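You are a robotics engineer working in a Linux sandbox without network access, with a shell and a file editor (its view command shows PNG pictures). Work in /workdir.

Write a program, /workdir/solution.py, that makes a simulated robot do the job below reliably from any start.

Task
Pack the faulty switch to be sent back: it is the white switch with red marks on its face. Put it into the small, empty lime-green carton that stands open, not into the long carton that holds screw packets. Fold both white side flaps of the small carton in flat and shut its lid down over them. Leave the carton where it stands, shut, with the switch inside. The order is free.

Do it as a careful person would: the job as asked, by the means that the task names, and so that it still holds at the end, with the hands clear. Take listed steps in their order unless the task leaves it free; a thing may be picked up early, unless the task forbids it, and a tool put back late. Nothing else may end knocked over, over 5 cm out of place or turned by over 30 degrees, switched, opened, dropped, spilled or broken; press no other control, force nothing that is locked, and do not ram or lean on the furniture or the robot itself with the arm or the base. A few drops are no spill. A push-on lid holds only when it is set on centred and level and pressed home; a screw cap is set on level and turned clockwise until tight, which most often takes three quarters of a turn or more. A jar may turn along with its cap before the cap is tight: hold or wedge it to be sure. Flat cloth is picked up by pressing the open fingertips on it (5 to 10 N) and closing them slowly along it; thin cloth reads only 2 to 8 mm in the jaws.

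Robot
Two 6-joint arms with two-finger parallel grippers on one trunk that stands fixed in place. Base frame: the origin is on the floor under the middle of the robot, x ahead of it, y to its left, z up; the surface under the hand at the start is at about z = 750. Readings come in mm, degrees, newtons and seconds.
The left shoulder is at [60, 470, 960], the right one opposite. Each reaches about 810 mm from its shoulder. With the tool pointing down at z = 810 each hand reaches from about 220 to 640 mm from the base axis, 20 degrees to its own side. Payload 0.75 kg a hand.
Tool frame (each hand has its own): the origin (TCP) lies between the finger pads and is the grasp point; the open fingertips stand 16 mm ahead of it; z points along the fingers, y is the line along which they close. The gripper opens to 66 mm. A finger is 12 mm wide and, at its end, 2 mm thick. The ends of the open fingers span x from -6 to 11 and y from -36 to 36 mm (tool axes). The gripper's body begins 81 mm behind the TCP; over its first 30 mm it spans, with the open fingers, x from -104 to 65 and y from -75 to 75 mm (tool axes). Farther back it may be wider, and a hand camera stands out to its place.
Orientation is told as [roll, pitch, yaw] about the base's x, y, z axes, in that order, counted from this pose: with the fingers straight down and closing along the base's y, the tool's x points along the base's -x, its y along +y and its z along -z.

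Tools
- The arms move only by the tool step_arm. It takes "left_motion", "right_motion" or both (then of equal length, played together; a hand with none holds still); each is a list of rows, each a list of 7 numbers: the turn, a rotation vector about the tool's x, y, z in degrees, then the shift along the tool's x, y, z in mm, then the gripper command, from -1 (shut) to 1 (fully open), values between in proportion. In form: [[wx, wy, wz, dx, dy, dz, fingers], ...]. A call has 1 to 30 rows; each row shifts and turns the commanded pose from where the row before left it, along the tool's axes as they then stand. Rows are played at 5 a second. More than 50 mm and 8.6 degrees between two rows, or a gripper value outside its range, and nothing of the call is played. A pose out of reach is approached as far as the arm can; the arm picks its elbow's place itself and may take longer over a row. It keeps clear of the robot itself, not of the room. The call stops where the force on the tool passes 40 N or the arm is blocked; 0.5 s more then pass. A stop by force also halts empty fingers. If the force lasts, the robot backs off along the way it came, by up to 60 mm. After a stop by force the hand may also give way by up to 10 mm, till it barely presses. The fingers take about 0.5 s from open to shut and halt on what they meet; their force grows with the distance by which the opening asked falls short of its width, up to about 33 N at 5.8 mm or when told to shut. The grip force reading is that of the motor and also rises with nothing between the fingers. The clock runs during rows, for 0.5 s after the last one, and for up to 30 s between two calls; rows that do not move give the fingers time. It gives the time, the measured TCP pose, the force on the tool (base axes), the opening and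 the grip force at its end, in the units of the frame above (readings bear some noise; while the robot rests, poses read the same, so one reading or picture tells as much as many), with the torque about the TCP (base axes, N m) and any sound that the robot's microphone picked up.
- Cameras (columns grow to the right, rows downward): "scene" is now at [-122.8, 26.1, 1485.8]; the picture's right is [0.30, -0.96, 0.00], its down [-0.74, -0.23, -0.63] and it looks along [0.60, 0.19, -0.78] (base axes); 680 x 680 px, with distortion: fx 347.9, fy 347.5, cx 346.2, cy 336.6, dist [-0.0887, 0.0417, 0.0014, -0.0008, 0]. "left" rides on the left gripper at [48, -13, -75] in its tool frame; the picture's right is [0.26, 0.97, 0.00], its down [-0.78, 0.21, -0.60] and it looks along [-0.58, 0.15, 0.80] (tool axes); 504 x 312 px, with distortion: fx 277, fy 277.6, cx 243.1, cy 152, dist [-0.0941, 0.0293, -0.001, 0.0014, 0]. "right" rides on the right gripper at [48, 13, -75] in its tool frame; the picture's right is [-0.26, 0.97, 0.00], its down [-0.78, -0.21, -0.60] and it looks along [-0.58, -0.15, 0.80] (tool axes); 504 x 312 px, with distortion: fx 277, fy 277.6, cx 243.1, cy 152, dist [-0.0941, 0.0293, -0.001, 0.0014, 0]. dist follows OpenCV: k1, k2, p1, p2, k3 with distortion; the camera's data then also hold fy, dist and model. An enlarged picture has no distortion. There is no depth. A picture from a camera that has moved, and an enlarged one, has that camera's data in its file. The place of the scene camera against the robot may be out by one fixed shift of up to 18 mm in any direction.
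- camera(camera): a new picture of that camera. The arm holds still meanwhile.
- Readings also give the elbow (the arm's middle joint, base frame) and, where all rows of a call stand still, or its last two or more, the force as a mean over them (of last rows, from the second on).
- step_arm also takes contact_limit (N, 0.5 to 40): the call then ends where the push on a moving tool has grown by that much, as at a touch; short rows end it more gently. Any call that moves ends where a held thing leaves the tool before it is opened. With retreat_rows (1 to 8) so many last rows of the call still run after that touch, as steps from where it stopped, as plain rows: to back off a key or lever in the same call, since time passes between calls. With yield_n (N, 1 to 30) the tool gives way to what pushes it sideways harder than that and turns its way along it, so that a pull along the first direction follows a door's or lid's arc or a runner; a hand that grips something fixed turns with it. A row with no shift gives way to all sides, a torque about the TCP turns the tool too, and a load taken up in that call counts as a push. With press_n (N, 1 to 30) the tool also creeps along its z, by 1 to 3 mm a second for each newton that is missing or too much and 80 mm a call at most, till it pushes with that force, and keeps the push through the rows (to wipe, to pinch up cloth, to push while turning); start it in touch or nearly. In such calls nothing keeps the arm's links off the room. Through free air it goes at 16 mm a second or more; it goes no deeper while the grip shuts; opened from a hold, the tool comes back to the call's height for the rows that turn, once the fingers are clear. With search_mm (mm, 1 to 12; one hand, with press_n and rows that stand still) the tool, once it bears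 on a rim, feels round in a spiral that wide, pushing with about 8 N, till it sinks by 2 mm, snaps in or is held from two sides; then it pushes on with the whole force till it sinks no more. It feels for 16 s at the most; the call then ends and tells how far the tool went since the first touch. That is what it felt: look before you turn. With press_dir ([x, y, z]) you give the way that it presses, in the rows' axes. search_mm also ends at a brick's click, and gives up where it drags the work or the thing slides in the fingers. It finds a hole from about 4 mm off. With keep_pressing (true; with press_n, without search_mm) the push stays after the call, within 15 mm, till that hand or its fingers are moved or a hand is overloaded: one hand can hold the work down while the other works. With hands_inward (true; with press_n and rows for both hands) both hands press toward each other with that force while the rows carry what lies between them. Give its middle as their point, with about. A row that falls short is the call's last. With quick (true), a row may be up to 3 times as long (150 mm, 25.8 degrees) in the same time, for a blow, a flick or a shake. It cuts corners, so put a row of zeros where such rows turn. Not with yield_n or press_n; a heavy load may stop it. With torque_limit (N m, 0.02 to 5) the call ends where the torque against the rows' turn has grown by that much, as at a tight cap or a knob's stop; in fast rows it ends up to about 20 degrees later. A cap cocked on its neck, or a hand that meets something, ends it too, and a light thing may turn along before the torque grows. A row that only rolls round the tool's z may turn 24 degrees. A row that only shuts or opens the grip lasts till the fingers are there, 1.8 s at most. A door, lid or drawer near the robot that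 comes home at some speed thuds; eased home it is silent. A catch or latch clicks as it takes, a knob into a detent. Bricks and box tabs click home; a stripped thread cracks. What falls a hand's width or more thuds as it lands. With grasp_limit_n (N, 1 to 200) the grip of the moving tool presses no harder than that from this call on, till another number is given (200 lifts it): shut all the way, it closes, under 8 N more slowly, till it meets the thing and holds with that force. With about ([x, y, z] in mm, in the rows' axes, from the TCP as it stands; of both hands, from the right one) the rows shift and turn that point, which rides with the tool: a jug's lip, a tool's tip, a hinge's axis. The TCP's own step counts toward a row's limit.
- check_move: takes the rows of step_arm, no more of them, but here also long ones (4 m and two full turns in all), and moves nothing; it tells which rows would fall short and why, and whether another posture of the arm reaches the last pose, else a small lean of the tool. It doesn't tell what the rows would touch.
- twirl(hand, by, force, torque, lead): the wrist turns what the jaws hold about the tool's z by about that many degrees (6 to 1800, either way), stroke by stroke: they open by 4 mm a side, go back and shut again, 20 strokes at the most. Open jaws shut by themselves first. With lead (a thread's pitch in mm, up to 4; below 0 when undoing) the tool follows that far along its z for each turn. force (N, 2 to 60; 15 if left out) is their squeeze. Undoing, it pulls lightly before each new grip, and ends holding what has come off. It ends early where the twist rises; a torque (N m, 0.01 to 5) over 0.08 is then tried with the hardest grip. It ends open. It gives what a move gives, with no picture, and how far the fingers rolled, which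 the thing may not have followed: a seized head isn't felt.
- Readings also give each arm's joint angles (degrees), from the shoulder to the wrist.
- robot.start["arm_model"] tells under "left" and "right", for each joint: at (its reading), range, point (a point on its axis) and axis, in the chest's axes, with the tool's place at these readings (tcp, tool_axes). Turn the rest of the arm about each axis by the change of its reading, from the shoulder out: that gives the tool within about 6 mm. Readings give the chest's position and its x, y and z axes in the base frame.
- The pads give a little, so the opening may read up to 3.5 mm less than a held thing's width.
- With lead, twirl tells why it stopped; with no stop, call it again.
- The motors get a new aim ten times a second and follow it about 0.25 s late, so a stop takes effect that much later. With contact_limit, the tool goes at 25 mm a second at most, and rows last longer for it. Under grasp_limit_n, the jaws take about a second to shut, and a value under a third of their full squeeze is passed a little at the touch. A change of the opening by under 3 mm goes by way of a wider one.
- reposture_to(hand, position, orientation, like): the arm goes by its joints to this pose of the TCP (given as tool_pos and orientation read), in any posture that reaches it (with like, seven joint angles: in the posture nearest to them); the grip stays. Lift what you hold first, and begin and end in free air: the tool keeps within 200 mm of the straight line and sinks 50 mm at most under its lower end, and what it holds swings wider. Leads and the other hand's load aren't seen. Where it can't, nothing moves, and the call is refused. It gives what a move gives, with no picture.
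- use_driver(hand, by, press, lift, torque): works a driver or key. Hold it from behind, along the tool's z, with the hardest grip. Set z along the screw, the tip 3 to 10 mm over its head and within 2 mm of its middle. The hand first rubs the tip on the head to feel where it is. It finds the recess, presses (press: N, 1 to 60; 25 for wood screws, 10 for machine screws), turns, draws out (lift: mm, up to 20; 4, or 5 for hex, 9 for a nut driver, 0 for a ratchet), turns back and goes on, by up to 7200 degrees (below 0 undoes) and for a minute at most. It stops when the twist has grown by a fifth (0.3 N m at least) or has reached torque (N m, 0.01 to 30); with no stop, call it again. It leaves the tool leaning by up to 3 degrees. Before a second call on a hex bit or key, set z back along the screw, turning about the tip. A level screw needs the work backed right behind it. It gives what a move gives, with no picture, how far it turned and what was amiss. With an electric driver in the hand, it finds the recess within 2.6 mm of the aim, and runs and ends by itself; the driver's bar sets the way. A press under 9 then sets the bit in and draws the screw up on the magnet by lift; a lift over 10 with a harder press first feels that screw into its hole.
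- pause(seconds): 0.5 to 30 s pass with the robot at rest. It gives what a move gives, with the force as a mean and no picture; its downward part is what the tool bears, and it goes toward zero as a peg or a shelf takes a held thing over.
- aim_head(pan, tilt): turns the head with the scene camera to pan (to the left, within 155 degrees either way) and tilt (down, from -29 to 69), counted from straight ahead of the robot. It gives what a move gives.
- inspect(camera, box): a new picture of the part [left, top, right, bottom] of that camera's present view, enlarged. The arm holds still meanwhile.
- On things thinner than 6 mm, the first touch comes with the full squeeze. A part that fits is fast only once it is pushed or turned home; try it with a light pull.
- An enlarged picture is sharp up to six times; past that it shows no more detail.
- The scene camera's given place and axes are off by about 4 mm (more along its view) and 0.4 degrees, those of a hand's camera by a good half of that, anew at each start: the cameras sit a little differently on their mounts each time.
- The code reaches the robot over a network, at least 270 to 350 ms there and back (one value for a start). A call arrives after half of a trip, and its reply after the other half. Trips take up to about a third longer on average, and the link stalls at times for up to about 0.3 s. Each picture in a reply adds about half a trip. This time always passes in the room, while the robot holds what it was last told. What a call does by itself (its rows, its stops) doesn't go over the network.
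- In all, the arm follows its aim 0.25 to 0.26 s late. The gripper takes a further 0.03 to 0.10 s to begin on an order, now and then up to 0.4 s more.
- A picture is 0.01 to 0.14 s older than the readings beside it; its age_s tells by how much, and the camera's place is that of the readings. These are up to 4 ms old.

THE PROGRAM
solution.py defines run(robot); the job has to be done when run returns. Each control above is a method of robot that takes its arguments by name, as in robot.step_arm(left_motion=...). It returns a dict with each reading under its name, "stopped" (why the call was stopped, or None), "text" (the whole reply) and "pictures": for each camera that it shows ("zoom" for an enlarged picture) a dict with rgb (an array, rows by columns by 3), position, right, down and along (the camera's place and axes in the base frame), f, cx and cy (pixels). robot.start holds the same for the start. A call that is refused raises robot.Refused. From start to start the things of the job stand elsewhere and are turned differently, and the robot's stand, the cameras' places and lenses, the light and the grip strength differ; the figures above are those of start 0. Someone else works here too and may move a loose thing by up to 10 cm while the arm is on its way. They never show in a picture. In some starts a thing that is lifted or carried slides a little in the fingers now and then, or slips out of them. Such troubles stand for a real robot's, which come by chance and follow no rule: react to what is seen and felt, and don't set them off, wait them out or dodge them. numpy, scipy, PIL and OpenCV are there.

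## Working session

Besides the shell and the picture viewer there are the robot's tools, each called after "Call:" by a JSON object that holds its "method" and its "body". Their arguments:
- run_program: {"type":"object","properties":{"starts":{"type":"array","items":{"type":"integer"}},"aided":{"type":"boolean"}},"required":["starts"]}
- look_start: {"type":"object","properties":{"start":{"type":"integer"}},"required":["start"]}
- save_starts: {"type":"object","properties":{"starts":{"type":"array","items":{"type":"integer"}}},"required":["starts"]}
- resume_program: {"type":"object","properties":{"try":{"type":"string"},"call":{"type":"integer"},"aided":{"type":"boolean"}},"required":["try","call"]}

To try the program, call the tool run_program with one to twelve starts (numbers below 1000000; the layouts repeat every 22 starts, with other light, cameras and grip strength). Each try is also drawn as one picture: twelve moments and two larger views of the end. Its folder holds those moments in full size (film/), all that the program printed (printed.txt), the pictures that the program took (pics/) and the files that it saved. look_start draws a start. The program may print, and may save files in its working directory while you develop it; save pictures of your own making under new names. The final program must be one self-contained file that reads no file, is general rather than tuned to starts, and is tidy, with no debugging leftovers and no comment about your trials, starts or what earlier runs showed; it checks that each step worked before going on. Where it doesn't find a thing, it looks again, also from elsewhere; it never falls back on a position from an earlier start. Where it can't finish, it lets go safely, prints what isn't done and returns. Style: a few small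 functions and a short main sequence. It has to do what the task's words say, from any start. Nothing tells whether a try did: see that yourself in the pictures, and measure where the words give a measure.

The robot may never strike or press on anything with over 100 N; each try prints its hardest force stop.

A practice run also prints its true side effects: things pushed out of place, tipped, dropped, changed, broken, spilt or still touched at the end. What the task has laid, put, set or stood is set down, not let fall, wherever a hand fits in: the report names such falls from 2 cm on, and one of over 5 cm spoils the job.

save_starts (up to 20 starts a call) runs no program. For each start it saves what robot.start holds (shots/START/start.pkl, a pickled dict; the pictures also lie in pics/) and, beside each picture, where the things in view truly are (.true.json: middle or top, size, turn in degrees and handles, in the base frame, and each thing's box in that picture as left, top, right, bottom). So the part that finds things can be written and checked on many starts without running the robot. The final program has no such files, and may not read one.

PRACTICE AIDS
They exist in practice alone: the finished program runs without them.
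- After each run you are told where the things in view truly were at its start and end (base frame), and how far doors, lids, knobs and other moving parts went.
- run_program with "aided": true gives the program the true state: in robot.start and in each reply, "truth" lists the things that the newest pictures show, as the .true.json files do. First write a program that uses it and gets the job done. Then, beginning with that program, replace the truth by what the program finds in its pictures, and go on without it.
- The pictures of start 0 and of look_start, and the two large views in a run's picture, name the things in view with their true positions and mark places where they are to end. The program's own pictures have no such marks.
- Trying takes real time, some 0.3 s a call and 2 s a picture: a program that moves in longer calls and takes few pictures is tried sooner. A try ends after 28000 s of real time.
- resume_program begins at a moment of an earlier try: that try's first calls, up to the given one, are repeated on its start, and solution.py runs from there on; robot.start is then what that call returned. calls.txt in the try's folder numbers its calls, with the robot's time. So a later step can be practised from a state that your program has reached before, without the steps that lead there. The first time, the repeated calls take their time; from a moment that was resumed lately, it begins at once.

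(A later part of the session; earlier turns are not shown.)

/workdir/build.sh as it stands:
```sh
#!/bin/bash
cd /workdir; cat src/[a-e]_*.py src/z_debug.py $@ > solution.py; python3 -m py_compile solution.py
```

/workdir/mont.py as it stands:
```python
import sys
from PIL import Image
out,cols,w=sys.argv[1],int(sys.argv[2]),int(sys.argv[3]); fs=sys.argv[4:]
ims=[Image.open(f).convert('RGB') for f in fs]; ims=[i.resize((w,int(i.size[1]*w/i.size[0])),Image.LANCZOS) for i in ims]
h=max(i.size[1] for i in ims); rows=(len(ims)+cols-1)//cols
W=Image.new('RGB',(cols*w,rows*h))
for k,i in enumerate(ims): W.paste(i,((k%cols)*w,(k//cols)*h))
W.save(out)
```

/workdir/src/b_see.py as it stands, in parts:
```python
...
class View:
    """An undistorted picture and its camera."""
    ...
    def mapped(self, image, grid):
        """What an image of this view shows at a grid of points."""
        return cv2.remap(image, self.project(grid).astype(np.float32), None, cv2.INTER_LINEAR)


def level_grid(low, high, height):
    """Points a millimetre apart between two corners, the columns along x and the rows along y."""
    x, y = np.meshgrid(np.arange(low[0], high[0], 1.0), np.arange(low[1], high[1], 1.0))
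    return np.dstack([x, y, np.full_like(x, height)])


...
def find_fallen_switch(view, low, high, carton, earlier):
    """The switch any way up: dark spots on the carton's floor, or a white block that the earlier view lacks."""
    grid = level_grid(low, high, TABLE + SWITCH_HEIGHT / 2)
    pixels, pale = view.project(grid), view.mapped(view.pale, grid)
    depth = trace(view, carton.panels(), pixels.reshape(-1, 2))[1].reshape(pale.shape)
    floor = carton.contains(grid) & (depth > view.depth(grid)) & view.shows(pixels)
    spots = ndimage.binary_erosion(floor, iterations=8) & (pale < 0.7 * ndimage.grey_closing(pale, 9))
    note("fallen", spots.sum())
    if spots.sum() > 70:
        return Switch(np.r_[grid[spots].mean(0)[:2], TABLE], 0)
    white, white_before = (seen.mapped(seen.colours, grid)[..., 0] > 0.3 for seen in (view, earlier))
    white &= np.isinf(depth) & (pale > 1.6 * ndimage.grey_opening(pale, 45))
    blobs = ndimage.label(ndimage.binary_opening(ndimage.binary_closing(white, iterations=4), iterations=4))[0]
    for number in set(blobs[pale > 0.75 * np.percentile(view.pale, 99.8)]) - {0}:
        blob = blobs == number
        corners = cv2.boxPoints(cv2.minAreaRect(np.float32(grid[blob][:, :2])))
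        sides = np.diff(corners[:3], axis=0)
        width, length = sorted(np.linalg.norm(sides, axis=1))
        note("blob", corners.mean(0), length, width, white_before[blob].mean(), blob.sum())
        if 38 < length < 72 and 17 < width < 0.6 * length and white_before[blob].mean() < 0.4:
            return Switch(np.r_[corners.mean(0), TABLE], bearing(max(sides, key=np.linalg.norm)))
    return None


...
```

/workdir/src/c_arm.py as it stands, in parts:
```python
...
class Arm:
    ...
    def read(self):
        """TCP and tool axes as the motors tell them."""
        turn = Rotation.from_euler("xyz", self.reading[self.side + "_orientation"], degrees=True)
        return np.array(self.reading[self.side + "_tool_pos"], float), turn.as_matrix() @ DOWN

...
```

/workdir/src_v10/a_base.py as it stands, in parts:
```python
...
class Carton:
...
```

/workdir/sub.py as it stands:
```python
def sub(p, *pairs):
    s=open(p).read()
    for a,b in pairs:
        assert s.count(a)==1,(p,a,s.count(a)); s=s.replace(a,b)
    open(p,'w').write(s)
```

Call:
{"method": "run_program", "body": {"starts": [13,15,2,11], "aided": true}}

```text
start 13: the program ran to its end; ended at 295 s after 121 calls; force stops 0; side effects: none; picture: runs/039_start13/film.png
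truly, at the start (base frame, mm): red-crossed returned switch middle [455.0, -357.0, 758.0], turned 29.0 degrees; small lime carton middle [437.0, -191.0, 784.0], turned 67.0 degrees; small lime carton left flap middle [383.0, -299.0, 839.0], turned to 130.2 degrees (shut 0.0, open 175.0); small lime carton right flap middle [476.0, -77.0, 839.0], turned to 130.0 degrees (shut 0.0, open 175.0); small lime carton lid middle [337.0, -149.0, 869.0], turned to 130.4 degrees (shut 0.0, open 170.0); piano switch rocker middle [455.0, -357.0, 769.0], turned to 0.0 degrees (shut 0.0, open 10.0); spare phone middle [364.0, -518.0, 755.0], turned -82.0 degrees; blue bottle cap middle [395.0, 183.0, 758.0], turned -90.0 degrees; blanking plate middle [504.0, -476.0, 768.0], turned 180.0 degrees; green card scrap middle [560.0, 34.0, 753.0], its own corners [[531.0, 50.0, 753.0], [566.0, 2.0, 753.0], [589.0, 18.0, 752.0], [554.0, 66.0, 754.0]], 100% lying open; blanking plate middle [568.0, -465.0, 782.0], turned -97.0 degrees; blanking plate middle [553.0, -473.0, 766.0], turned 37.0 degrees; earbud case lid middle [449.0, -618.0, 774.0], turned to -0.0 degrees (shut 0.0, open 100.0); blanking plate middle [556.0, -500.0, 765.0], turned -180.0 degrees; clear wrapper middle [584.0, -75.0, 754.0], its own corners [[613.0, -132.0, 752.0], [630.0, -33.0, 752.0], [560.0, -17.0, 755.0], [535.0, -113.0, 752.0]], 98% lying open; green bottle cap middle [541.0, -538.0, 762.0], turned -90.0 degrees
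truly, at the end (base frame, mm): red-crossed returned switch middle [456.0, -133.0, 762.0], turned 68.0 degrees; small lime carton middle [437.0, -189.0, 784.0], turned 67.0 degrees; small lime carton left flap middle [404.0, -247.0, 814.0], turned to -0.0 degrees (shut 0.0, open 175.0); small lime carton right flap middle [476.0, -75.0, 839.0], turned to 130.3 degrees (shut 0.0, open 175.0); small lime carton lid middle [337.0, -146.0, 869.0], turned to 131.1 degrees (shut 0.0, open 170.0); spare phone middle [364.0, -518.0, 755.0], turned -82.0 degrees; blanking plate middle [504.0, -476.0, 768.0], turned 180.0 degrees; earbud case lid middle [449.0, -618.0, 774.0], turned to -0.0 degrees (shut 0.0, open 100.0); earbud case middle [449.0, -616.0, 760.0], turned -42.0 degrees; blanking plate middle [568.0, -465.0, 782.0], turned -97.0 degrees; blanking plate middle [553.0, -473.0, 766.0], turned 37.0 degrees; green bottle cap middle [541.0, -538.0, 762.0], turned -90.0 degrees; blanking plate middle [556.0, -500.0, 765.0], turned -180.0 degrees; fennel sachet middle [555.0, -539.0, 754.0], its own corners [[514.0, -504.0, 754.0], [514.0, -574.0, 754.0], [595.0, -574.0, 754.0], [595.0, -504.0, 754.0]], 100% lying open; blanking plate middle [592.0, -461.0, 764.0], turned -96.0 degrees; blanking plate middle [626.0, -489.0, 774.0], turned 152.0 degrees
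truly, parts that move: small lime carton left flap turns from 0 (shut) to 175 (open) degrees: 130.2 at the start, -0 to 130.2 on the way, -0 at the end; small lime carton right flap turns from 0 (shut) to 175 (open) degrees: 130 at the start, 130 to 130.3 on the way, 130.3 at the end; small lime carton lid turns from 0 (shut) to 170 (open) degrees: 130.4 at the start, 130.4 to 131.1 on the way, 131.1 at the end; piano switch rocker turns from 0 (shut) to 10 (open) degrees: 0 at the start, 0 to 0 on the way, 0 at the end; earbud case lid turns from 0 (shut) to 100 (open) degrees: -0 at the start, -0 to -0 on the way, -0 at the end; piano switch rocker turns from 0 (shut) to 10 (open) degrees: 0 at the start, 0 to 0 on the way, 0 at the end; piano switch rocker turns from 0 (shut) to 10 (open) degrees: 0 at the start, 0 to 0 on the way, 0 at the end; piano switch rocker turns from 0 (shut) to 10 (open) degrees: 0 at the start, 0 to 0 on the way, 0 at the end
Setback: no hemmed place
True

start 15: the program ran to its end; ended at 356 s after 124 calls; force stops 0; side effects: none; picture: runs/039_start15/film.png
truly, at the start (base frame, mm): red-crossed returned switch middle [387.0, -189.0, 758.0], turned -110.0 degrees; small lime carton middle [322.0, 18.0, 782.0], turned 64.0 degrees; small lime carton left flap middle [263.0, -87.0, 838.0], turned to 130.0 degrees (shut 0.0, open 175.0); small lime carton right flap middle [369.0, 129.0, 838.0], turned to 130.0 degrees (shut 0.0, open 175.0); small lime carton lid middle [226.0, 65.0, 870.0], turned to 130.2 degrees (shut 0.0, open 170.0); piano switch rocker middle [387.0, -189.0, 769.0], turned to 0.0 degrees (shut 0.0, open 10.0); clear wrapper middle [534.0, -125.0, 754.0], its own corners [[563.0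, -182.0, 752.0], [580.0, -83.0, 752.0], [510.0, -67.0, 755.0], [485.0, -164.0, 752.0]], 98% lying open; green card scrap middle [510.0, -16.0, 753.0], its own corners [[481.0, 0.0, 753.0], [516.0, -49.0, 753.0], [539.0, -32.0, 752.0], [504.0, 16.0, 754.0]], 100% lying open; wrapped screw packet middle [616.0, -276.0, 757.0], its own corners [[634.0, -292.0, 757.0], [625.0, -254.0, 756.0], [597.0, -261.0, 757.0], [607.0, -298.0, 757.0]], 100% lying open; wrapped screw packet middle [648.0, -196.0, 757.0], its own corners [[642.0, -173.0, 756.0], [628.0, -208.0, 756.0], [655.0, -219.0, 757.0], [668.0, -183.0, 757.0]], 100% lying open; piano switch rocker middle [667.0, -146.0, 771.0], turned to 0.0 degrees (shut 0.0, open 10.0); blue bottle cap middle [345.0, 396.0, 758.0], turned -90.0 degrees; clear switch sleeve middle [660.0, -165.0, 761.0], its own corners [[660.0, -102.0, 762.0], [620.0, -215.0, 759.0], [658.0, -229.0, 759.0], [700.0, -116.0, 762.0]], 84% lying open; clear switch sleeve middle [624.0, -308.0, 761.0], its own corners [[660.0, -359.0, 762.0], [628.0, -244.0, 759.0], [589.0, -254.0, 759.0], [619.0, -371.0, 762.0]], 83% lying open; wrapped piano switch middle [667.0, -146.0, 761.0], turned -110.0 degrees; piano switch rocker middle [629.0, -327.0, 771.0], turned to 0.0 degrees (shut 0.0, open 10.0)
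truly, at the end (base frame, mm): red-crossed returned switch middle [331.0, 19.0, 760.0], turned -26.0 degrees; small lime carton middle [323.0, 19.0, 782.0], turned 63.0 degrees; small lime carton left flap middle [263.0, -85.0, 838.0], turned to 130.1 degrees (shut 0.0, open 175.0); small lime carton right flap middle [371.0, 130.0, 838.0], turned to 130.1 degrees (shut 0.0, open 175.0); small lime carton lid middle [228.0, 67.0, 870.0], turned to 130.3 degrees (shut 0.0, open 170.0); blue bottle cap middle [345.0, 396.0, 758.0], turned -90.0 degrees; blanking plate middle [454.0, -526.0, 768.0], turned 180.0 degrees; spare phone middle [314.0, -568.0, 755.0], turned -82.0 degrees; blanking plate middle [518.0, -515.0, 782.0], turned -97.0 degrees; blanking plate middle [503.0, -523.0, 766.0], turned 37.0 degrees; blanking plate middle [505.0, -550.0, 765.0], turned -180.0 degrees; earbud case lid middle [399.0, -668.0, 774.0], turned to -0.0 degrees (shut 0.0, open 100.0); green bottle cap middle [491.0, -588.0, 762.0], turned -90.0 degrees; blanking plate middle [542.0, -511.0, 764.0], turned -97.0 degrees; earbud case middle [399.0, -667.0, 760.0], turned -42.0 degrees; fennel sachet middle [504.0, -589.0, 754.0], its own corners [[464.0, -554.0, 754.0], [464.0, -624.0, 754.0], [545.0, -624.0, 754.0], [545.0, -554.0, 754.0]], 100% lying open
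truly, parts that move: small lime carton left flap turns from 0 (shut) to 175 (open) degrees: 130 at the start, 130 to 130.1 on the way, 130.1 at the end; small lime carton right flap turns from 0 (shut) to 175 (open) degrees: 130 at the start, 130 to 130.1 on the way, 130.1 at the end; small lime carton lid turns from 0 (shut) to 170 (open) degrees: 130.2 at the start, 130.2 to 130.3 on the way, 130.3 at the end; piano switch rocker turns from 0 (shut) to 10 (open) degrees: 0 at the start, 0 to 0 on the way, 0 at the end; piano switch rocker turns from 0 (shut) to 10 (open) degrees: 0 at the start, 0 to 0 on the way, 0 at the end; piano switch rocker turns from 0 (shut) to 10 (open) degrees: 0 at the start, 0 to 0 on the way, 0 at the end; earbud case lid turns from 0 (shut) to 100 (open) degrees: -0 at the start, -0 to -0 on the way, -0 at the end; piano switch rocker turns from 0 (shut) to 10 (open) degrees: 0 at the start, 0 to 0 on the way, 0 at the end
Setback: practice drop
True

start 2: the program ran to its end; ended at 352 s after 127 calls; force stops 0; side effects: none; picture: runs/039_start2/film.png
truly, at the start (base frame, mm): red-crossed returned switch middle [254.0, -483.0, 758.0], turned -30.0 degrees; small lime carton middle [360.0, -111.0, 782.0], turned -75.0 degrees; small lime carton left flap middle [336.0, 7.0, 838.0], turned to 130.0 degrees (shut 0.0, open 175.0); small lime carton right flap middle [398.0, -225.0, 838.0], turned to 130.0 degrees (shut 0.0, open 175.0); small lime carton lid middle [463.0, -83.0, 870.0], turned to 130.2 degrees (shut 0.0, open 170.0); blue bottle cap middle [345.0, 111.0, 758.0], turned -90.0 degrees; piano switch rocker middle [254.0, -483.0, 769.0], turned to 0.0 degrees (shut 0.0, open 10.0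); clear wrapper middle [534.0, -175.0, 754.0], its own corners [[563.0, -232.0, 752.0], [580.0, -133.0, 752.0], [510.0, -117.0, 755.0], [485.0, -213.0, 752.0]], 98% lying open; wrapped screw packet middle [616.0, -326.0, 757.0], its own corners [[634.0, -341.0, 757.0], [625.0, -304.0, 756.0], [597.0, -311.0, 757.0], [607.0, -348.0, 757.0]], 100% lying open; piano switch rocker middle [629.0, -377.0, 771.0], turned to 0.0 degrees (shut 0.0, open 10.0); clear switch sleeve middle [624.0, -358.0, 761.0], its own corners [[660.0, -409.0, 762.0], [628.0, -294.0, 759.0], [589.0, -304.0, 759.0], [619.0, -420.0, 762.0]], 83% lying open; clear wrapper middle [554.0, 117.0, 755.0], its own corners [[495.0, 136.0, 753.0], [565.0, 54.0, 753.0], [614.0, 100.0, 755.0], [546.0, 178.0, 757.0]], 98% lying open; wrapped piano switch middle [629.0, -377.0, 761.0], turned 105.0 degrees; blanking plate middle [518.0, -565.0, 782.0], turned -97.0 degrees; blanking plate middle [454.0, -576.0, 768.0], turned 180.0 degrees; wrapped screw packet middle [649.0, -245.0, 757.0], its own corners [[643.0, -222.0, 756.0], [628.0, -258.0, 756.0], [655.0, -269.0, 757.0], [668.0, -233.0, 757.0]], 100% lying open
truly, at the end (base frame, mm): red-crossed returned switch middle [404.0, -336.0, 762.0], turned -67.0 degrees; small lime carton middle [360.0, -111.0, 782.0], turned -75.0 degrees; small lime carton left flap middle [335.0, 6.0, 838.0], turned to 130.2 degrees (shut 0.0, open 175.0); small lime carton right flap middle [384.0, -174.0, 813.0], turned to -0.0 degrees (shut 0.0, open 175.0); small lime carton lid middle [463.0, -84.0, 870.0], turned to 130.5 degrees (shut 0.0, open 170.0); piano switch rocker middle [394.0, -340.0, 764.0], turned to 0.0 degrees (shut 0.0, open 10.0); blanking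 plate middle [454.0, -576.0, 768.0], turned 180.0 degrees; spare phone middle [314.0, -618.0, 755.0], turned -82.0 degrees; blanking plate middle [518.0, -565.0, 782.0], turned -97.0 degrees; blanking plate middle [503.0, -573.0, 766.0], turned 37.0 degrees; blanking plate middle [506.0, -600.0, 765.0], turned -180.0 degrees; blanking plate middle [542.0, -561.0, 764.0], turned -96.0 degrees; green bottle cap middle [491.0, -638.0, 762.0], turned -90.0 degrees; red tester power switch middle [290.0, 755.0, 807.0], turned to -7.0 degrees (shut -7.0, open 7.0); earbud case lid middle [399.0, -718.0, 774.0], turned to -0.0 degrees (shut 0.0, open 100.0); fennel sachet middle [505.0, -639.0, 754.0], its own corners [[464.0, -604.0, 754.0], [464.0, -674.0, 754.0], [545.0, -674.0, 754.0], [545.0, -604.0, 754.0]], 100% lying open
truly, parts that move: small lime carton left flap turns from 0 (shut) to 175 (open) degrees: 130 at the start, 130 to 130.2 on the way, 130.2 at the end; small lime carton right flap turns from 0 (shut) to 175 (open) degrees: 130 at the start, -0 to 130 on the way, -0 at the end; small lime carton lid turns from 0 (shut) to 170 (open) degrees: 130.2 at the start, 130.2 to 130.5 on the way, 130.5 at the end; piano switch rocker turns from 0 (shut) to 10 (open) degrees: 0 at the start, 0 to 0 on the way, 0 at the end; piano switch rocker turns from 0 (shut) to 10 (open) degrees: 0 at the start, 0 to 0 on the way, 0 at the end; piano switch rocker turns from 0 (shut) to 10 (open) degrees: 0 at the start, 0 to 0 on the way, 0 at the end; earbud case lid turns from 0 (shut) to 100 (open) degrees: -0 at the start, -0 to -0 on the way, -0 at the end; red tester power switch turns from -7 (shut) to 7 (open) degrees: -7 at the start, -7 to -7 on the way, -7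 at the end
Setback: practice drop
Setback: the right arm was stopped in row 11 (right hand): the held thing left the tool; the commanded pose is now the measured one
Setback: the switch with the red marks was not found
Setback: the switch with the red marks was not found
False

start 11: the program ran to its end; ended at 257 s after 108 calls; force stops 0; side effects: none; picture: runs/039_start11/film.png
truly, at the start (base frame, mm): red-crossed returned switch middle [359.0, -444.0, 758.0], turned -168.0 degrees; small lime carton middle [308.0, -158.0, 782.0], turned -88.0 degrees; small lime carton left flap middle [311.0, -38.0, 838.0], turned to 130.0 degrees (shut 0.0, open 175.0); small lime carton right flap middle [318.0, -278.0, 838.0], turned to 130.0 degrees (shut 0.0, open 175.0); small lime carton lid middle [414.0, -155.0, 870.0], turned to 130.2 degrees (shut 0.0, open 170.0); piano switch rocker middle [359.0, -444.0, 769.0], turned to 0.0 degrees (shut 0.0, open 10.0); blanking plate middle [454.0, -526.0, 768.0], turned 180.0 degrees; blanking plate middle [518.0, -515.0, 782.0], turned -97.0 degrees; blanking plate middle [503.0, -523.0, 766.0], turned 37.0 degrees; blanking plate middle [505.0, -550.0, 765.0], turned -180.0 degrees; blanking plate middle [542.0, -511.0, 764.0], turned -97.0 degrees; spare phone middle [314.0, -568.0, 755.0], turned -82.0 degrees; green bottle cap middle [491.0, -588.0, 762.0], turned -90.0 degrees; blanking plate middle [576.0, -539.0, 774.0], turned 152.0 degrees; socket insert middle [571.0, -528.0, 760.0], turned 7.0 degrees; fennel sachet middle [504.0, -589.0, 754.0], its own corners [[464.0, -554.0, 754.0], [464.0, -624.0, 754.0], [545.0, -624.0, 754.0], [545.0, -554.0, 754.0]], 100% lying open
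truly, at the end (base frame, mm): red-crossed returned switch middle [307.0, -132.0, 760.0], turned 91.0 degrees; small lime carton middle [307.0, -159.0, 782.0], turned -88.0 degrees; small lime carton left flap middle [310.0, -39.0, 838.0], turned to 130.2 degrees (shut 0.0, open 175.0); small lime carton right flap middle [316.0, -225.0, 813.0], turned to -0.0 degrees (shut 0.0, open 175.0); small lime carton lid middle [413.0, -156.0, 870.0], turned to 130.5 degrees (shut 0.0, open 170.0); blanking plate middle [454.0, -526.0, 768.0], turned 180.0 degrees; blanking plate middle [518.0, -515.0, 782.0], turned -97.0 degrees; spare phone middle [314.0, -568.0, 755.0], turned -82.0 degrees; blanking plate middle [503.0, -523.0, 766.0], turned 37.0 degrees; blanking plate middle [505.0, -550.0, 765.0], turned -180.0 degrees; green bottle cap middle [491.0, -588.0, 762.0], turned -90.0 degrees; earbud case lid middle [399.0, -668.0, 774.0], turned to -0.0 degrees (shut 0.0, open 100.0); blanking plate middle [542.0, -511.0, 764.0], turned -97.0 degrees; fennel sachet middle [504.0, -589.0, 754.0], its own corners [[464.0, -554.0, 754.0], [464.0, -624.0, 754.0], [545.0, -624.0, 754.0], [545.0, -554.0, 754.0]], 100% lying open; earbud case middle [399.0, -667.0, 760.0], turned -42.0 degrees; blanking plate middle [576.0, -539.0, 774.0], turned 152.0 degrees
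truly, parts that move: small lime carton left flap turns from 0 (shut) to 175 (open) degrees: 130 at the start, 130 to 130.2 on the way, 130.2 at the end; small lime carton right flap turns from 0 (shut) to 175 (open) degrees: 130 at the start, -0 to 130 on the way, -0 at the end; small lime carton lid turns from 0 (shut) to 170 (open) degrees: 130.2 at the start, 130.2 to 130.5 on the way, 130.5 at the end; piano switch rocker turns from 0 (shut) to 10 (open) degrees: 0 at the start, 0 to 0 on the way, 0 at the end; earbud case lid turns from 0 (shut) to 100 (open) degrees: -0 at the start, -0 to -0 on the way, -0 at the end; red tester power switch turns from -7 (shut) to 7 (open) degrees: -7 at the start, -7 to -7 on the way, -7 at the end; piano switch rocker turns from 0 (shut) to 10 (open) degrees: 0 at the start, 0 to 0 on the way, 0 at the end; piano switch rocker turns from 0 (shut) to 10 (open) degrees: 0 at the start, 0 to 0 on the way, 0 at the end
Setback: practice drop
True
```

```bash
cd /workdir && grep -v "^fit\|^sight" runs/039_start2/log.txt | awk '/^HEM/{p=1} p' | grep -v "press<\|fold<" | awk '/held thing/{p=1} {b[NR]=$0} END{for(i=1;i<=NR;i++) if (b[i]~/held thing/ && !s){s=i}; for(i=s-6;i<s+60;i++) print b[i]}' | cut -c1-200; ls runs/039_start2/pics | grep png | tail -42 | tr '\n' ' '
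```

```text
play r 256.0 travel<line_up [ 388 -302  818  -23   22  159] err [-1.2 -0.3  0.8] Fz 5.7 gap 45.9   T [360 -111 782] -75 0 [130.2 -0 130.5] sw [332 -258 758] -14 0
spot [ 343.9 -258.3  755.7] -14.0
play r 257.8 line_up<pick_up [ 375 -277  795  -24   22  158] err [0.4 0.3 0.9] Fz 4.6 gap 45.9   T [360 -111 782] -75 0 [130.2 -0 130.5] sw [332 -258 758] -14 0
spot [ 344.5 -258.9  755.4] -14.2
play r 259.8 pick_up<advance [ 359 -265  775  -24   22  158] err [0.7 0.6 0.4] Fz 5.6 gap 45.9   T [360 -111 782] -75 0 [130.2 -0 130.5] sw [332 -258 758] -14 0
grip r 269.3 pick_up<advance [ 350 -257  762  -24   22  157] err  Fz 6.5 gap 26.7   T [360 -111 782] -75 0 [130.2 -0 130.5] sw [331 -254 759] -19 3
play r 272.3 play<rise [ 413 -315  894  -24   22  157] err  Fz 3.6 gap 0.0 stopped in row 11 (right hand): the held thing left the tool; the commanded pose is now the measured one  T [360 -111 782] -7
trouble the right arm was stopped in row 11 (right hand): the held thing left the tool; the commanded pose is now the measured one
play r 274.2 rise<travel [ 446 -345  965  -25   22  157] err [-3.3  3.8 -4.9] Fz -3.9 gap 0.0   T [360 -111 782] -75 0 [130.2 -0 130.5] sw [404 -336 762] -67 80
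play r 280.0 travel<park [ 347 -468 1059    0    0    0] err [-2.7  2.  -1. ] Fz 6.3 gap 0.0   T [360 -111 782] -75 0 [130.2 -0 130.5] sw [404 -336 762] -67 80
fallen 0
blob [ 407.4 -340.6] 51.19665 30.997608 0.9349736379613357 1138
blob [559.  56.] 9.899495 9.899495 1.0 101
spot None
fallen 0
blob [ 518.7 -593. ] 165.39458 94.41861 0.9978545887961859 8390
blob [ 410.7 -349. ] 69.29471 31.243977 0.9509241555130656 1569
spot None
fallen 0
blob [558.8  63.3] 20.506096 18.384777 1.0 297
blob [505.8 127.2] 23.334503 22.627417 1.0 392
blob [542.8 161.2] 16.263456 14.142136 1.0 216
blob [580.3 258.8] 18.384777 13.435029 1.0 228
blob [537.3 313.2] 25.574467 18.483353 1.0 364
blob [577.5 345. ] 19.091883 19.091883 1.0 306
spot None
fallen 0
blob [503.2 243.3] 12.727922 12.020815 1.0 133
blob [579.5 258.5] 16.970562 14.142136 1.0 214
blob [537.8 313.5] 26.070927 19.69189 1.0 378
blob [577. 345.] 19.79899 19.79899 1.0 314
blob [562.5 647. ] 65.0 26.0 0.9765258215962441 1278
spot None
play r 287.5 travel<survey [ 434 -282  968    0    0   27] err [ 0.2  1.2 -1.6] Fz -4.0 gap 66.0   T [360 -111 782] -75 0 [130.2 -0 130.5] sw [404 -336 762] -67 80
fallen 0
blob [ 619.2 -335.4] 71.46745 36.68246 1.0 1943
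blob [ 662.8 -220.2] 123.9483 39.225952 1.0 3656
blob [691.2 -89.9] 82.73149 38.890873 1.0 2311
spot None
play r 290.6 travel<survey [ 494 -156  966    0    0   36] err [-0.9  1.9 -4.4] Fz -7.7 gap 66.0   T [360 -111 782] -75 0 [130.2 -0 130.5] sw [404 -336 762] -67 80
fallen 0
blob [ 618.8 -319.9] 36.228256 32.297543 1.0 902
blob [ 732.1 -325.8] 26.870058 17.67767 0.9948320413436692 387
blob [ 649.1 -260.7] 36.67156 36.671543 1.0 1119
blob [ 675.1 -193.6] 63.86928 39.669743 1.0 1858
blob [ 610.9 -171.1] 24.0 12.0 1.0 200
blob [ 598.  -124.1] 22.221598 8.141578 1.0 151
blob [678.8 -82.8] 121.34424 41.214893 1.0 4040
blob [578.2 -50.8] 121.98743 15.482558 1.0 1113
blob [762.9 -80.1] 21.213203 21.213203 1.0 332
blob [592.9  33.9] 5.656854 5.656854 1.0 41
spot None
play r 294.3 travel<survey [ 299 -340  969    0    0   29] err [-1.4 -0.1 -0.7] Fz 2.3 gap 66.0   T [360 -111 782] -75 0 [130.2 -0 130.5] sw [404 -336 762] -67 80
fallen 0
blob [ 408.7 -342.4] 62.388565 32.581287 0.8809218950064021 1562
spot None
play r 297.4 travel<park [ 348 -469 1061    0    0    0] err [-2.2  0.8  1. ] Fz -9.3 gap 66.0   T [360 -111 782] -75 0 [130.2 -0 130.5] sw [404 -336 762] -67 80
play l 301.5 travel<survey [444  66 968   1  -1 -47] err [-3.5 -1.9 -2.5] Fz -9.3 gap 66.0   T [360 -111 782] -75 0 [130.2 -0 130.5] sw [404 -336 762] -67 80
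fallen 0
blob [ 693.2 -182.2] 36.0 33.0 0.9711417816813049 797
blob [ 579.2 -138.7] 5.656854 5.656854 1.0 41
blob [ 574.7 -123.7] 17.90731 8.192909 1.0 129
blob [677.6 -80.6] 96.90127 33.452248 1.0 2491
blob [561.4 -77.2] 31.97507 9.12726 1.0 259
blob [569.5  62.5] 15.556349 14.849242 1.0 212
blob [605.2  89.3] 7.071068 7.071068 1.0 60
015_right.png 018_zoom.png 021_left.png 024_left.png 027_left.png 030_zoom.png 031_zoom.png 032_zoom.png 033_zoom.png 036_right.png 038_right.png 060_zoom.png 062_zoom.png 063_zoom.png 064_zoom.png 067_zoom.png 088_zoom.png 089_zoom.png 093_right.png 095_right.png 109_zoom.png 110_zoom.png 111_zoom.png 113_zoom.png 114_zoom.png 116_right.png 118_right.png 120_right.png 124_left.png 126_left.png 129_right.png 132_zoom.png 133_zoom.png 134_zoom.png 135_zoom.png 136_zoom.png 138_right.png 140_right.png 142_right.png 146_left.png 148_left.png 151_right.png 
```

```bash
cd /workdir && ls runs/039_start2/pics | grep scene.png; grep -n "aim_head\|camera" runs/039_start2/calls.txt | head; python3 mont.py /tmp/m.png 2 640 runs/039_start2/pics/109_zoom.png runs/039_start2/pics/110_zoom.png runs/039_start2/pics/031_zoom.png runs/039_start2/pics/120_right.png
```

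```text
000_scene.png
005_scene.png
3:3 8.1 s aim_head
4:4 8.4 s camera
7:7 16.7 s camera
9:9 23.1 s camera
11:11 28.8 s camera
15:15 42.7 s camera
17:17 49.2 s camera
19:19 56.5 s camera
26:26 85.4 s camera
28:28 87.4 s camera
```

View /tmp/m.png

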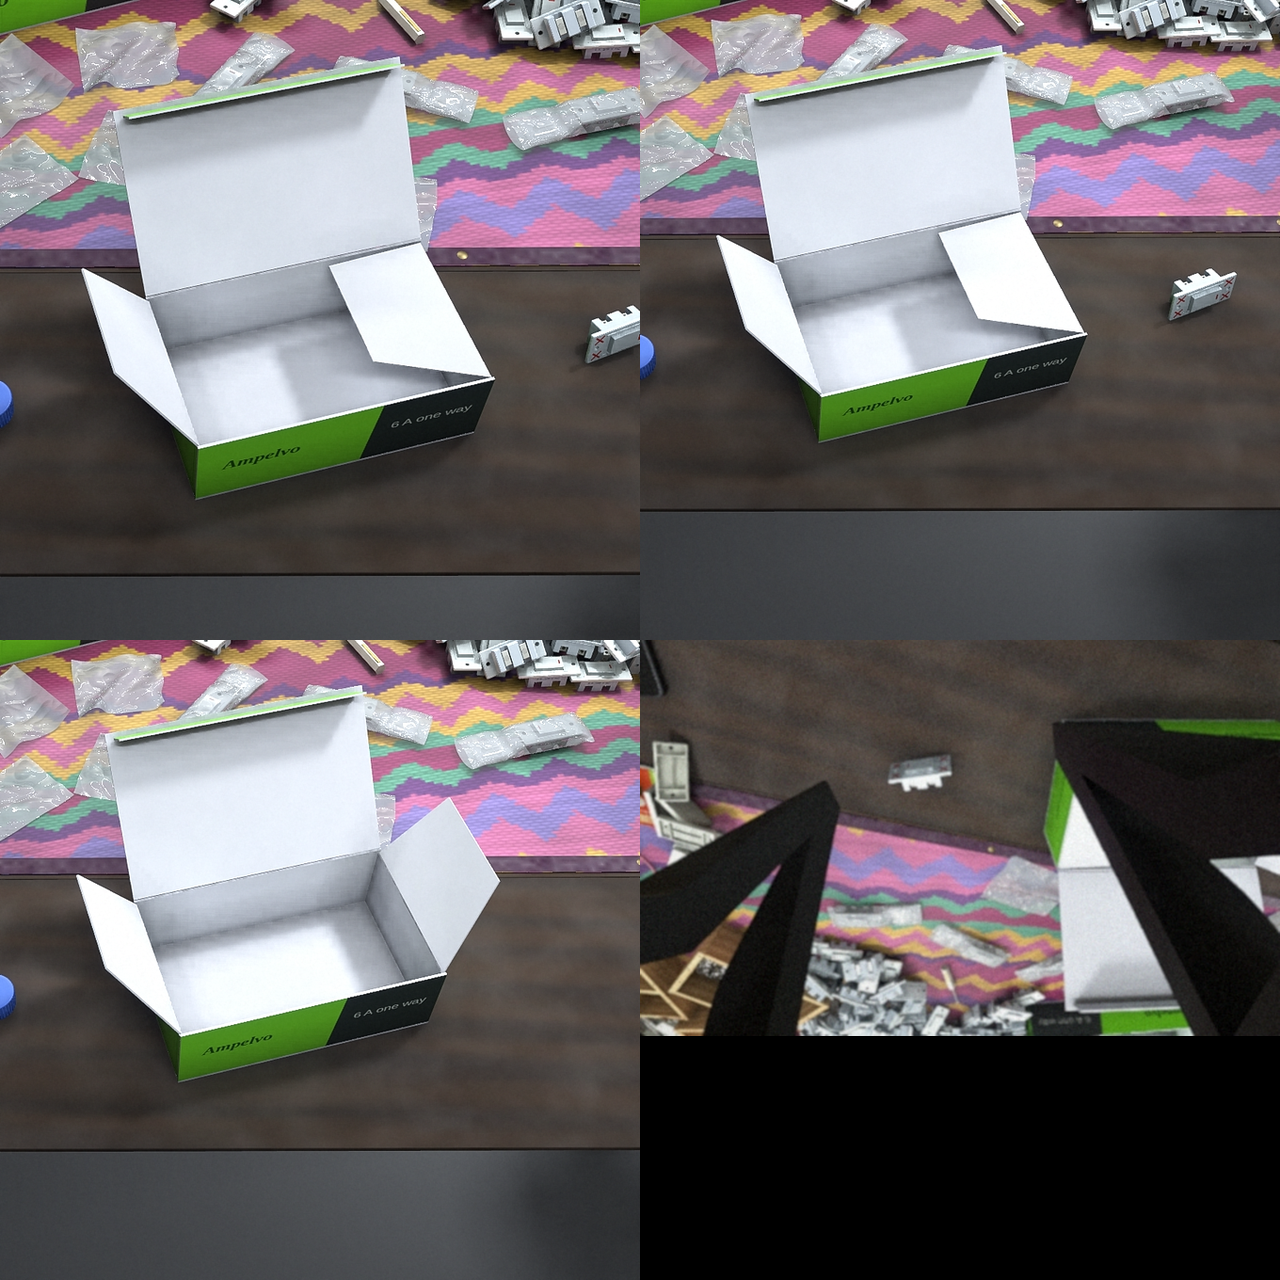

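```bash
cd /workdir && cat > /tmp/v.py <<'EOF'
import json,sys
from PIL import Image
exec(open('src/a_base.py').read()); exec(open('src/b_see.py').read())
def load(p):
    d=json.load(open(p+'.json')); d['rgb']=np.array(Image.open(p+'.png').convert('RGB')); return d
v=View(load('runs/039_start2/pics/005_scene'))
g=level_grid((200,-600),(600,0),758)
a=v.mapped(v.rgb,g); b=v.mapped(v.colours,g)[...,0]
Image.fromarray(np.hstack([a,np.dstack([b*255]*3)]).astype(np.uint8)).save('/tmp/m.png')
print(a[260,207],b[260,207])
EOF
python3 /tmp/v.py; grep "^spot" runs/039_start2/log.txt | head -5
```

```text
[125.033585 109.99241  101.23369 ] 0.39197776
spot None
spot [ 257.7 -493.   750. ] -30.0
spot [ 257.6 -493.1  750. ] -30.0
spot [ 258.  -483.8  751.4] -30.4
spot [ 258.4 -484.8  751.5] -30.4
```

View /tmp/m.png

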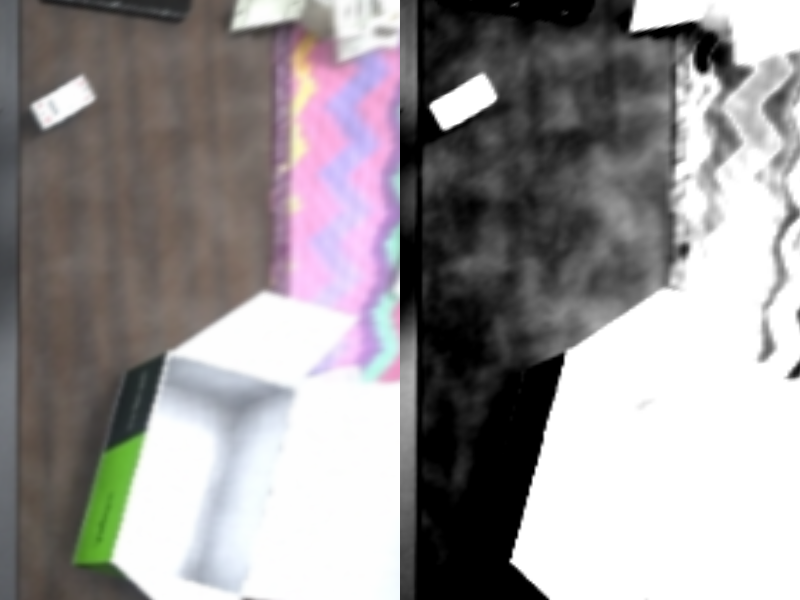

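```bash
cd /workdir && cat > /tmp/v2.py <<'EOF'
import json,sys,glob
from PIL import Image
exec(open('src/a_base.py').read()); exec(open('src/b_see.py').read())
def load(p):
    d=json.load(open(p+'.json')); d['rgb']=np.array(Image.open(p+'.png').convert('RGB')); return d
out=[]
for d in sorted(glob.glob('runs/02[4-9]_*')+glob.glob('runs/039_*')):
    ps=sorted(glob.glob(d+'/pics/*_scene.png'))
    if len(ps)<2: continue
    v=View(load(ps[1][:-4]))
    g=level_grid((290,-450),(400,450),758)
    rgb=v.mapped(v.rgb,g); b=cv2.blur(v.mapped(v.colours,g)[...,0],(25,25)); p=v.mapped(v.pale,g)
    brown=(rgb[...,0]>rgb[...,2]*1.05)&(p<1.5*np.median(p))
    brown=ndimage.binary_erosion(brown,iterations=18)
    out.append((round(float(b[brown].max()),2) if brown.any() else -1,int(np.median(p)),int(np.percentile(v.pale,99)),d[5:]))
for o in sorted(out)[::-1][:25]: print(o)
print(len(out), sorted(out)[:3])
EOF
python3 /tmp/v2.py
```

```text
(0.51, 82, 227, '027_start369381')
(0.5, 86, 250, '028_start828599')
(0.49, 87, 254, '039_start2')
(0.37, 97, 254, '028_start440006')
(0.35, 84, 248, '025_start117')
(0.34, 77, 253, '026_start123')
(0.33, 93, 253, '024_start106')
(0.33, 82, 236, '025_start118')
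(0.33, 70, 230, '039_start13')
(0.3, 85, 251, '028_start550087')
(0.3, 81, 253, '027_start765296')
(0.29, 82, 249, '028_start785078')
(0.28, 80, 252, '028_start677399')
(0.28, 76, 232, '027_start227250')
(0.28, 75, 246, '027_start518014')
(0.26, 73, 231, '027_start899184')
(0.26, 71, 213, '028_start148122')
(0.24, 69, 220, '028_start220007')
(0.22, 76, 236, '025_start128')
(0.22, 76, 234, '026_start126')
(0.19, 72, 231, '026_start150')
(0.18, 69, 236, '024_start105')
(0.15, 79, 230, '024_start107')
(0.15, 77, 242, '028_start20014')
(0.15, 70, 227, '026_start140')
45 [(0.02, 70, 251, '028_start360594'), (0.03, 69, 226, '027_start672436'), (0.04, 63, 216, '024_start103')]
```

```bash
cd /workdir && python3 - <<'EOF'
from sub import sub
sub('src/b_see.py',('''    white, white_before = (seen.mapped(seen.colours, grid)[..., 0] > 0.3 for seen in (view, earlier))
    white &= np.isinf(depth) & (pale > 1.6 * ndimage.grey_opening(pale, 45))
''','''    whiteness, whiteness_before = (seen.mapped(seen.colours, grid)[..., 0] for seen in (view, earlier))
    white = (whiteness > 0.3) & np.isinf(depth) & (pale > 1.6 * ndimage.grey_opening(pale, 45))
'''),
('white_before[blob].mean(), blob.sum())','(whiteness_before[blob] > 0.7).mean(), blob.sum())'),
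('white_before[blob].mean() < 0.4','np.mean(whiteness_before[blob] > 0.7) < 0.4'))
EOF
cat > /tmp/v3.py <<'EOF'
import json,sys,glob
from PIL import Image
from multiprocessing import Pool
exec(open('src/a_base.py').read()); exec(open('src/b_see.py').read())
B=[]
def note(k,*a):
    if k=='blob': B.append(a)
def load(p):
    d=json.load(open(p+'.json')); d['rgb']=np.array(Image.open(p+'.png').convert('RGB')); return d
far=Carton(np.array([-500.,0,0]),np.eye(3))
def one(d):
    ps=sorted(glob.glob(d+'/pics/*_scene.png'))
    if len(ps)<2: return []
    e=View(load(ps[1][:-4])); out=[]
    for p in sorted(glob.glob(d+'/pics/0[0-3]*.png')):
        n=int(p.split('/')[-1][:3])
        if 'scene' in p or n<5 or n>34: continue
        v=View(load(p[:-4])); B.clear()
        r=v.axes[:,2]; c=v.position+r*(758-v.position[2])/r[2]
        find_fallen_switch(v,c-215,c+215,far,e)
        for m,l,w,wb,s in B:
            if 38<l<72 and 17<w<0.6*l and wb<0.7: out.append((d[5:],p.split('/')[-1],m.round(),round(l),round(w),round(wb,2)))
    return out
with Pool(2) as P:
    for o in P.map(one,sorted(glob.glob('runs/02[5-9]_*')+glob.glob('runs/039_*'))):
        for x in o: print(*x)
EOF
time python3 /tmp/v3.py
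```

```text
025_start113 011_right.png [278.  -9.] 52 20 0.04
025_start113 031_right.png [534. -91.] 67 28 0.58
025_start117 011_right.png [ 272. -137.] 49 19 0.63
025_start117 014_right.png [ 402. -239.] 63 29 0.14
025_start117 022_left.png [222. -42.] 58 26 0.23
025_start117 032_right.png [ 401. -224.] 63 30 0.5
025_start118 019_left.png [592. 253.] 59 30 0.36
025_start118 032_right.png [652. -34.] 39 21 0.48
025_start128 011_right.png [468. -15.] 55 24 0.2
025_start128 024_left.png [222. 165.] 71 39 0.0
025_start128 032_right.png [ 277. -228.] 62 30 0.51
025_start128 034_right.png [ 276. -227.] 63 30 0.49
026_start120 012_right.png [486. -19.] 68 33 0.0
026_start120 023_left.png [298. 216.] 42 22 0.0
026_start123 022_left.png [ 400. -223.] 49 25 0.0
026_start124 010_right.png [569.  10.] 55 20 0.48
026_start126 032_left.png [ 541. -217.] 69 35 0.61
026_start126 032_left.png [351. -96.] 60 29 0.44
026_start126 034_left.png [351. -98.] 61 29 0.47
026_start140 009_right.png [249.  42.] 65 24 0.0
026_start140 020_left.png [273.  45.] 43 26 0.0
026_start150 009_right.png [267.  15.] 60 28 0.0
026_start150 019_left.png [313. 255.] 50 29 0.39
026_start150 033_right.png [ 274. -229.] 62 30 0.37
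027_start164333 024_left.png [ 361. -190.] 63 36 0.0
027_start164333 027_left.png [ 361. -196.] 62 35 0.0
027_start227250 011_right.png [ 548. -121.] 62 29 0.69
027_start227250 015_right.png [281. -89.] 41 21 0.0
027_start360169 012_right.png [ 263. -133.] 42 18 0.46
027_start360169 021_left.png [220.  -8.] 63 21 0.0
027_start360169 024_left.png [ 396. -211.] 64 32 0.68
027_start360169 026_left.png [ 391. -206.] 64 34 0.57
027_start360169 026_left.png [373.  85.] 65 33 0.53
027_start369381 026_left.png [319. 133.] 58 25 0.0
027_start42905 011_right.png [392. 100.] 52 26 0.14
027_start42905 020_left.png [199. -70.] 62 32 0.0
027_start42905 022_left.png [199. -55.] 57 24 0.0
027_start672436 012_right.png [221.  38.] 53 22 0.04
027_start75867 020_left.png [448. -30.] 63 36 0.43
027_start765296 009_right.png [298. 103.] 46 24 0.0
027_start765296 011_right.png [ 354. -203.] 49 29 0.47
027_start765296 015_right.png [ 347. -205.] 60 30 0.54
027_start765296 015_right.png [290.  21.] 63 32 0.04
027_start765296 020_left.png [343.  98.] 63 34 0.12
027_start765296 023_left.png [268.  -9.] 61 32 0.0
027_start765296 026_left.png [ 355. -234.] 65 35 0.52
027_start765296 026_left.png [275.  47.] 66 34 0.0
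027_start765296 034_right.png [ 490. -419.] 69 19 0.01
027_start899184 023_left.png [654.  27.] 55 27 0.26
027_start899184 026_left.png [330. 151.] 58 28 0.0
027_start936791 009_right.png [372.  79.] 66 31 0.0
027_start936791 012_right.png [374.  78.] 64 31 0.0
027_start936791 015_right.png [374.  77.] 63 31 0.0
027_start941185 011_right.png [279. -12.] 52 21 0.0
027_start941185 014_right.png [295. -10.] 67 26 0.49
027_start941185 034_right.png [535. -93.] 67 27 0.63
028_start148122 012_right.png [285. 351.] 40 21 0.0
028_start20014 009_right.png [490. -34.] 40 18 0.45
028_start20014 009_right.png [246.  66.] 53 24 0.0
028_start20014 012_right.png [470. -31.] 68 21 0.67
028_start20014 020_left.png [289.  17.] 41 20 0.01
028_start20014 023_left.png [276.  13.] 38 17 0.0
028_start220007 011_right.png [ 265. -131.] 46 17 0.56
028_start220007 014_right.png [ 401. -238.] 64 25 0.22
028_start220007 022_left.png [220. -40.] 55 27 0.06
028_start220007 025_left.png [ 388. -205.] 62 33 0.62
028_start220007 033_right.png [ 401. -224.] 62 30 0.65
028_start220007 033_right.png [ 503. -135.] 60 34 0.61
028_start313576 012_right.png [633. -96.] 44 21 0.62
028_start313576 012_right.png [484. -19.] 69 31 0.0
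028_start313576 023_left.png [433.  -2.] 52 27 0.0
028_start313576 025_left.png [247. 127.] 72 29 0.0
028_start356618 009_right.png [232. -15.] 61 34 0.0
028_start356618 014_right.png [343. -59.] 53 21 0.17
028_start356618 019_left.png [590. 192.] 57 22 0.32
028_start356618 032_right.png [ 381. -155.] 66 31 0.31
028_start360594 011_right.png [565.  12.] 44 18 0.51
028_start360594 014_right.png [288. 313.] 46 28 0.64
028_start440006 011_right.png [224.  39.] 56 23 0.0
028_start440006 019_left.png [267. -22.] 43 20 0.0
028_start550087 009_right.png [577. -59.] 43 24 0.47
028_start550087 012_right.png [592. -58.] 46 26 0.55
028_start550087 014_right.png [288.   5.] 61 20 0.0
028_start550087 020_left.png [370.  62.] 47 26 0.0
028_start550087 034_right.png [ 288. -282.] 62 30 0.13
028_start677399 011_right.png [253. -77.] 63 18 0.0
028_start677399 026_left.png [ 247. -146.] 69 27 0.0
028_start828599 015_right.png [711. -15.] 53 27 0.01
028_start828599 018_right.png [ 430. -376.] 38 18 0.16
039_start11 020_left.png [456. -42.] 63 35 0.11
039_start11 034_right.png [ 360. -446.] 61 29 0.67
039_start13 012_right.png [704. -13.] 56 23 0.0
039_start13 015_right.png [ 315. -234.] 57 26 0.0
039_start13 027_left.png [ 323. -178.] 62 31 0.0
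039_start15 015_right.png [ 380. -176.] 59 29 0.39
039_start15 024_left.png [278. 141.] 67 19 0.05
real	2m26.071s
user	4m41.776s
sys	0m1.185s
```

```bash
cd /workdir && ./build.sh exp/hem.py
```

```text
(no output)
```

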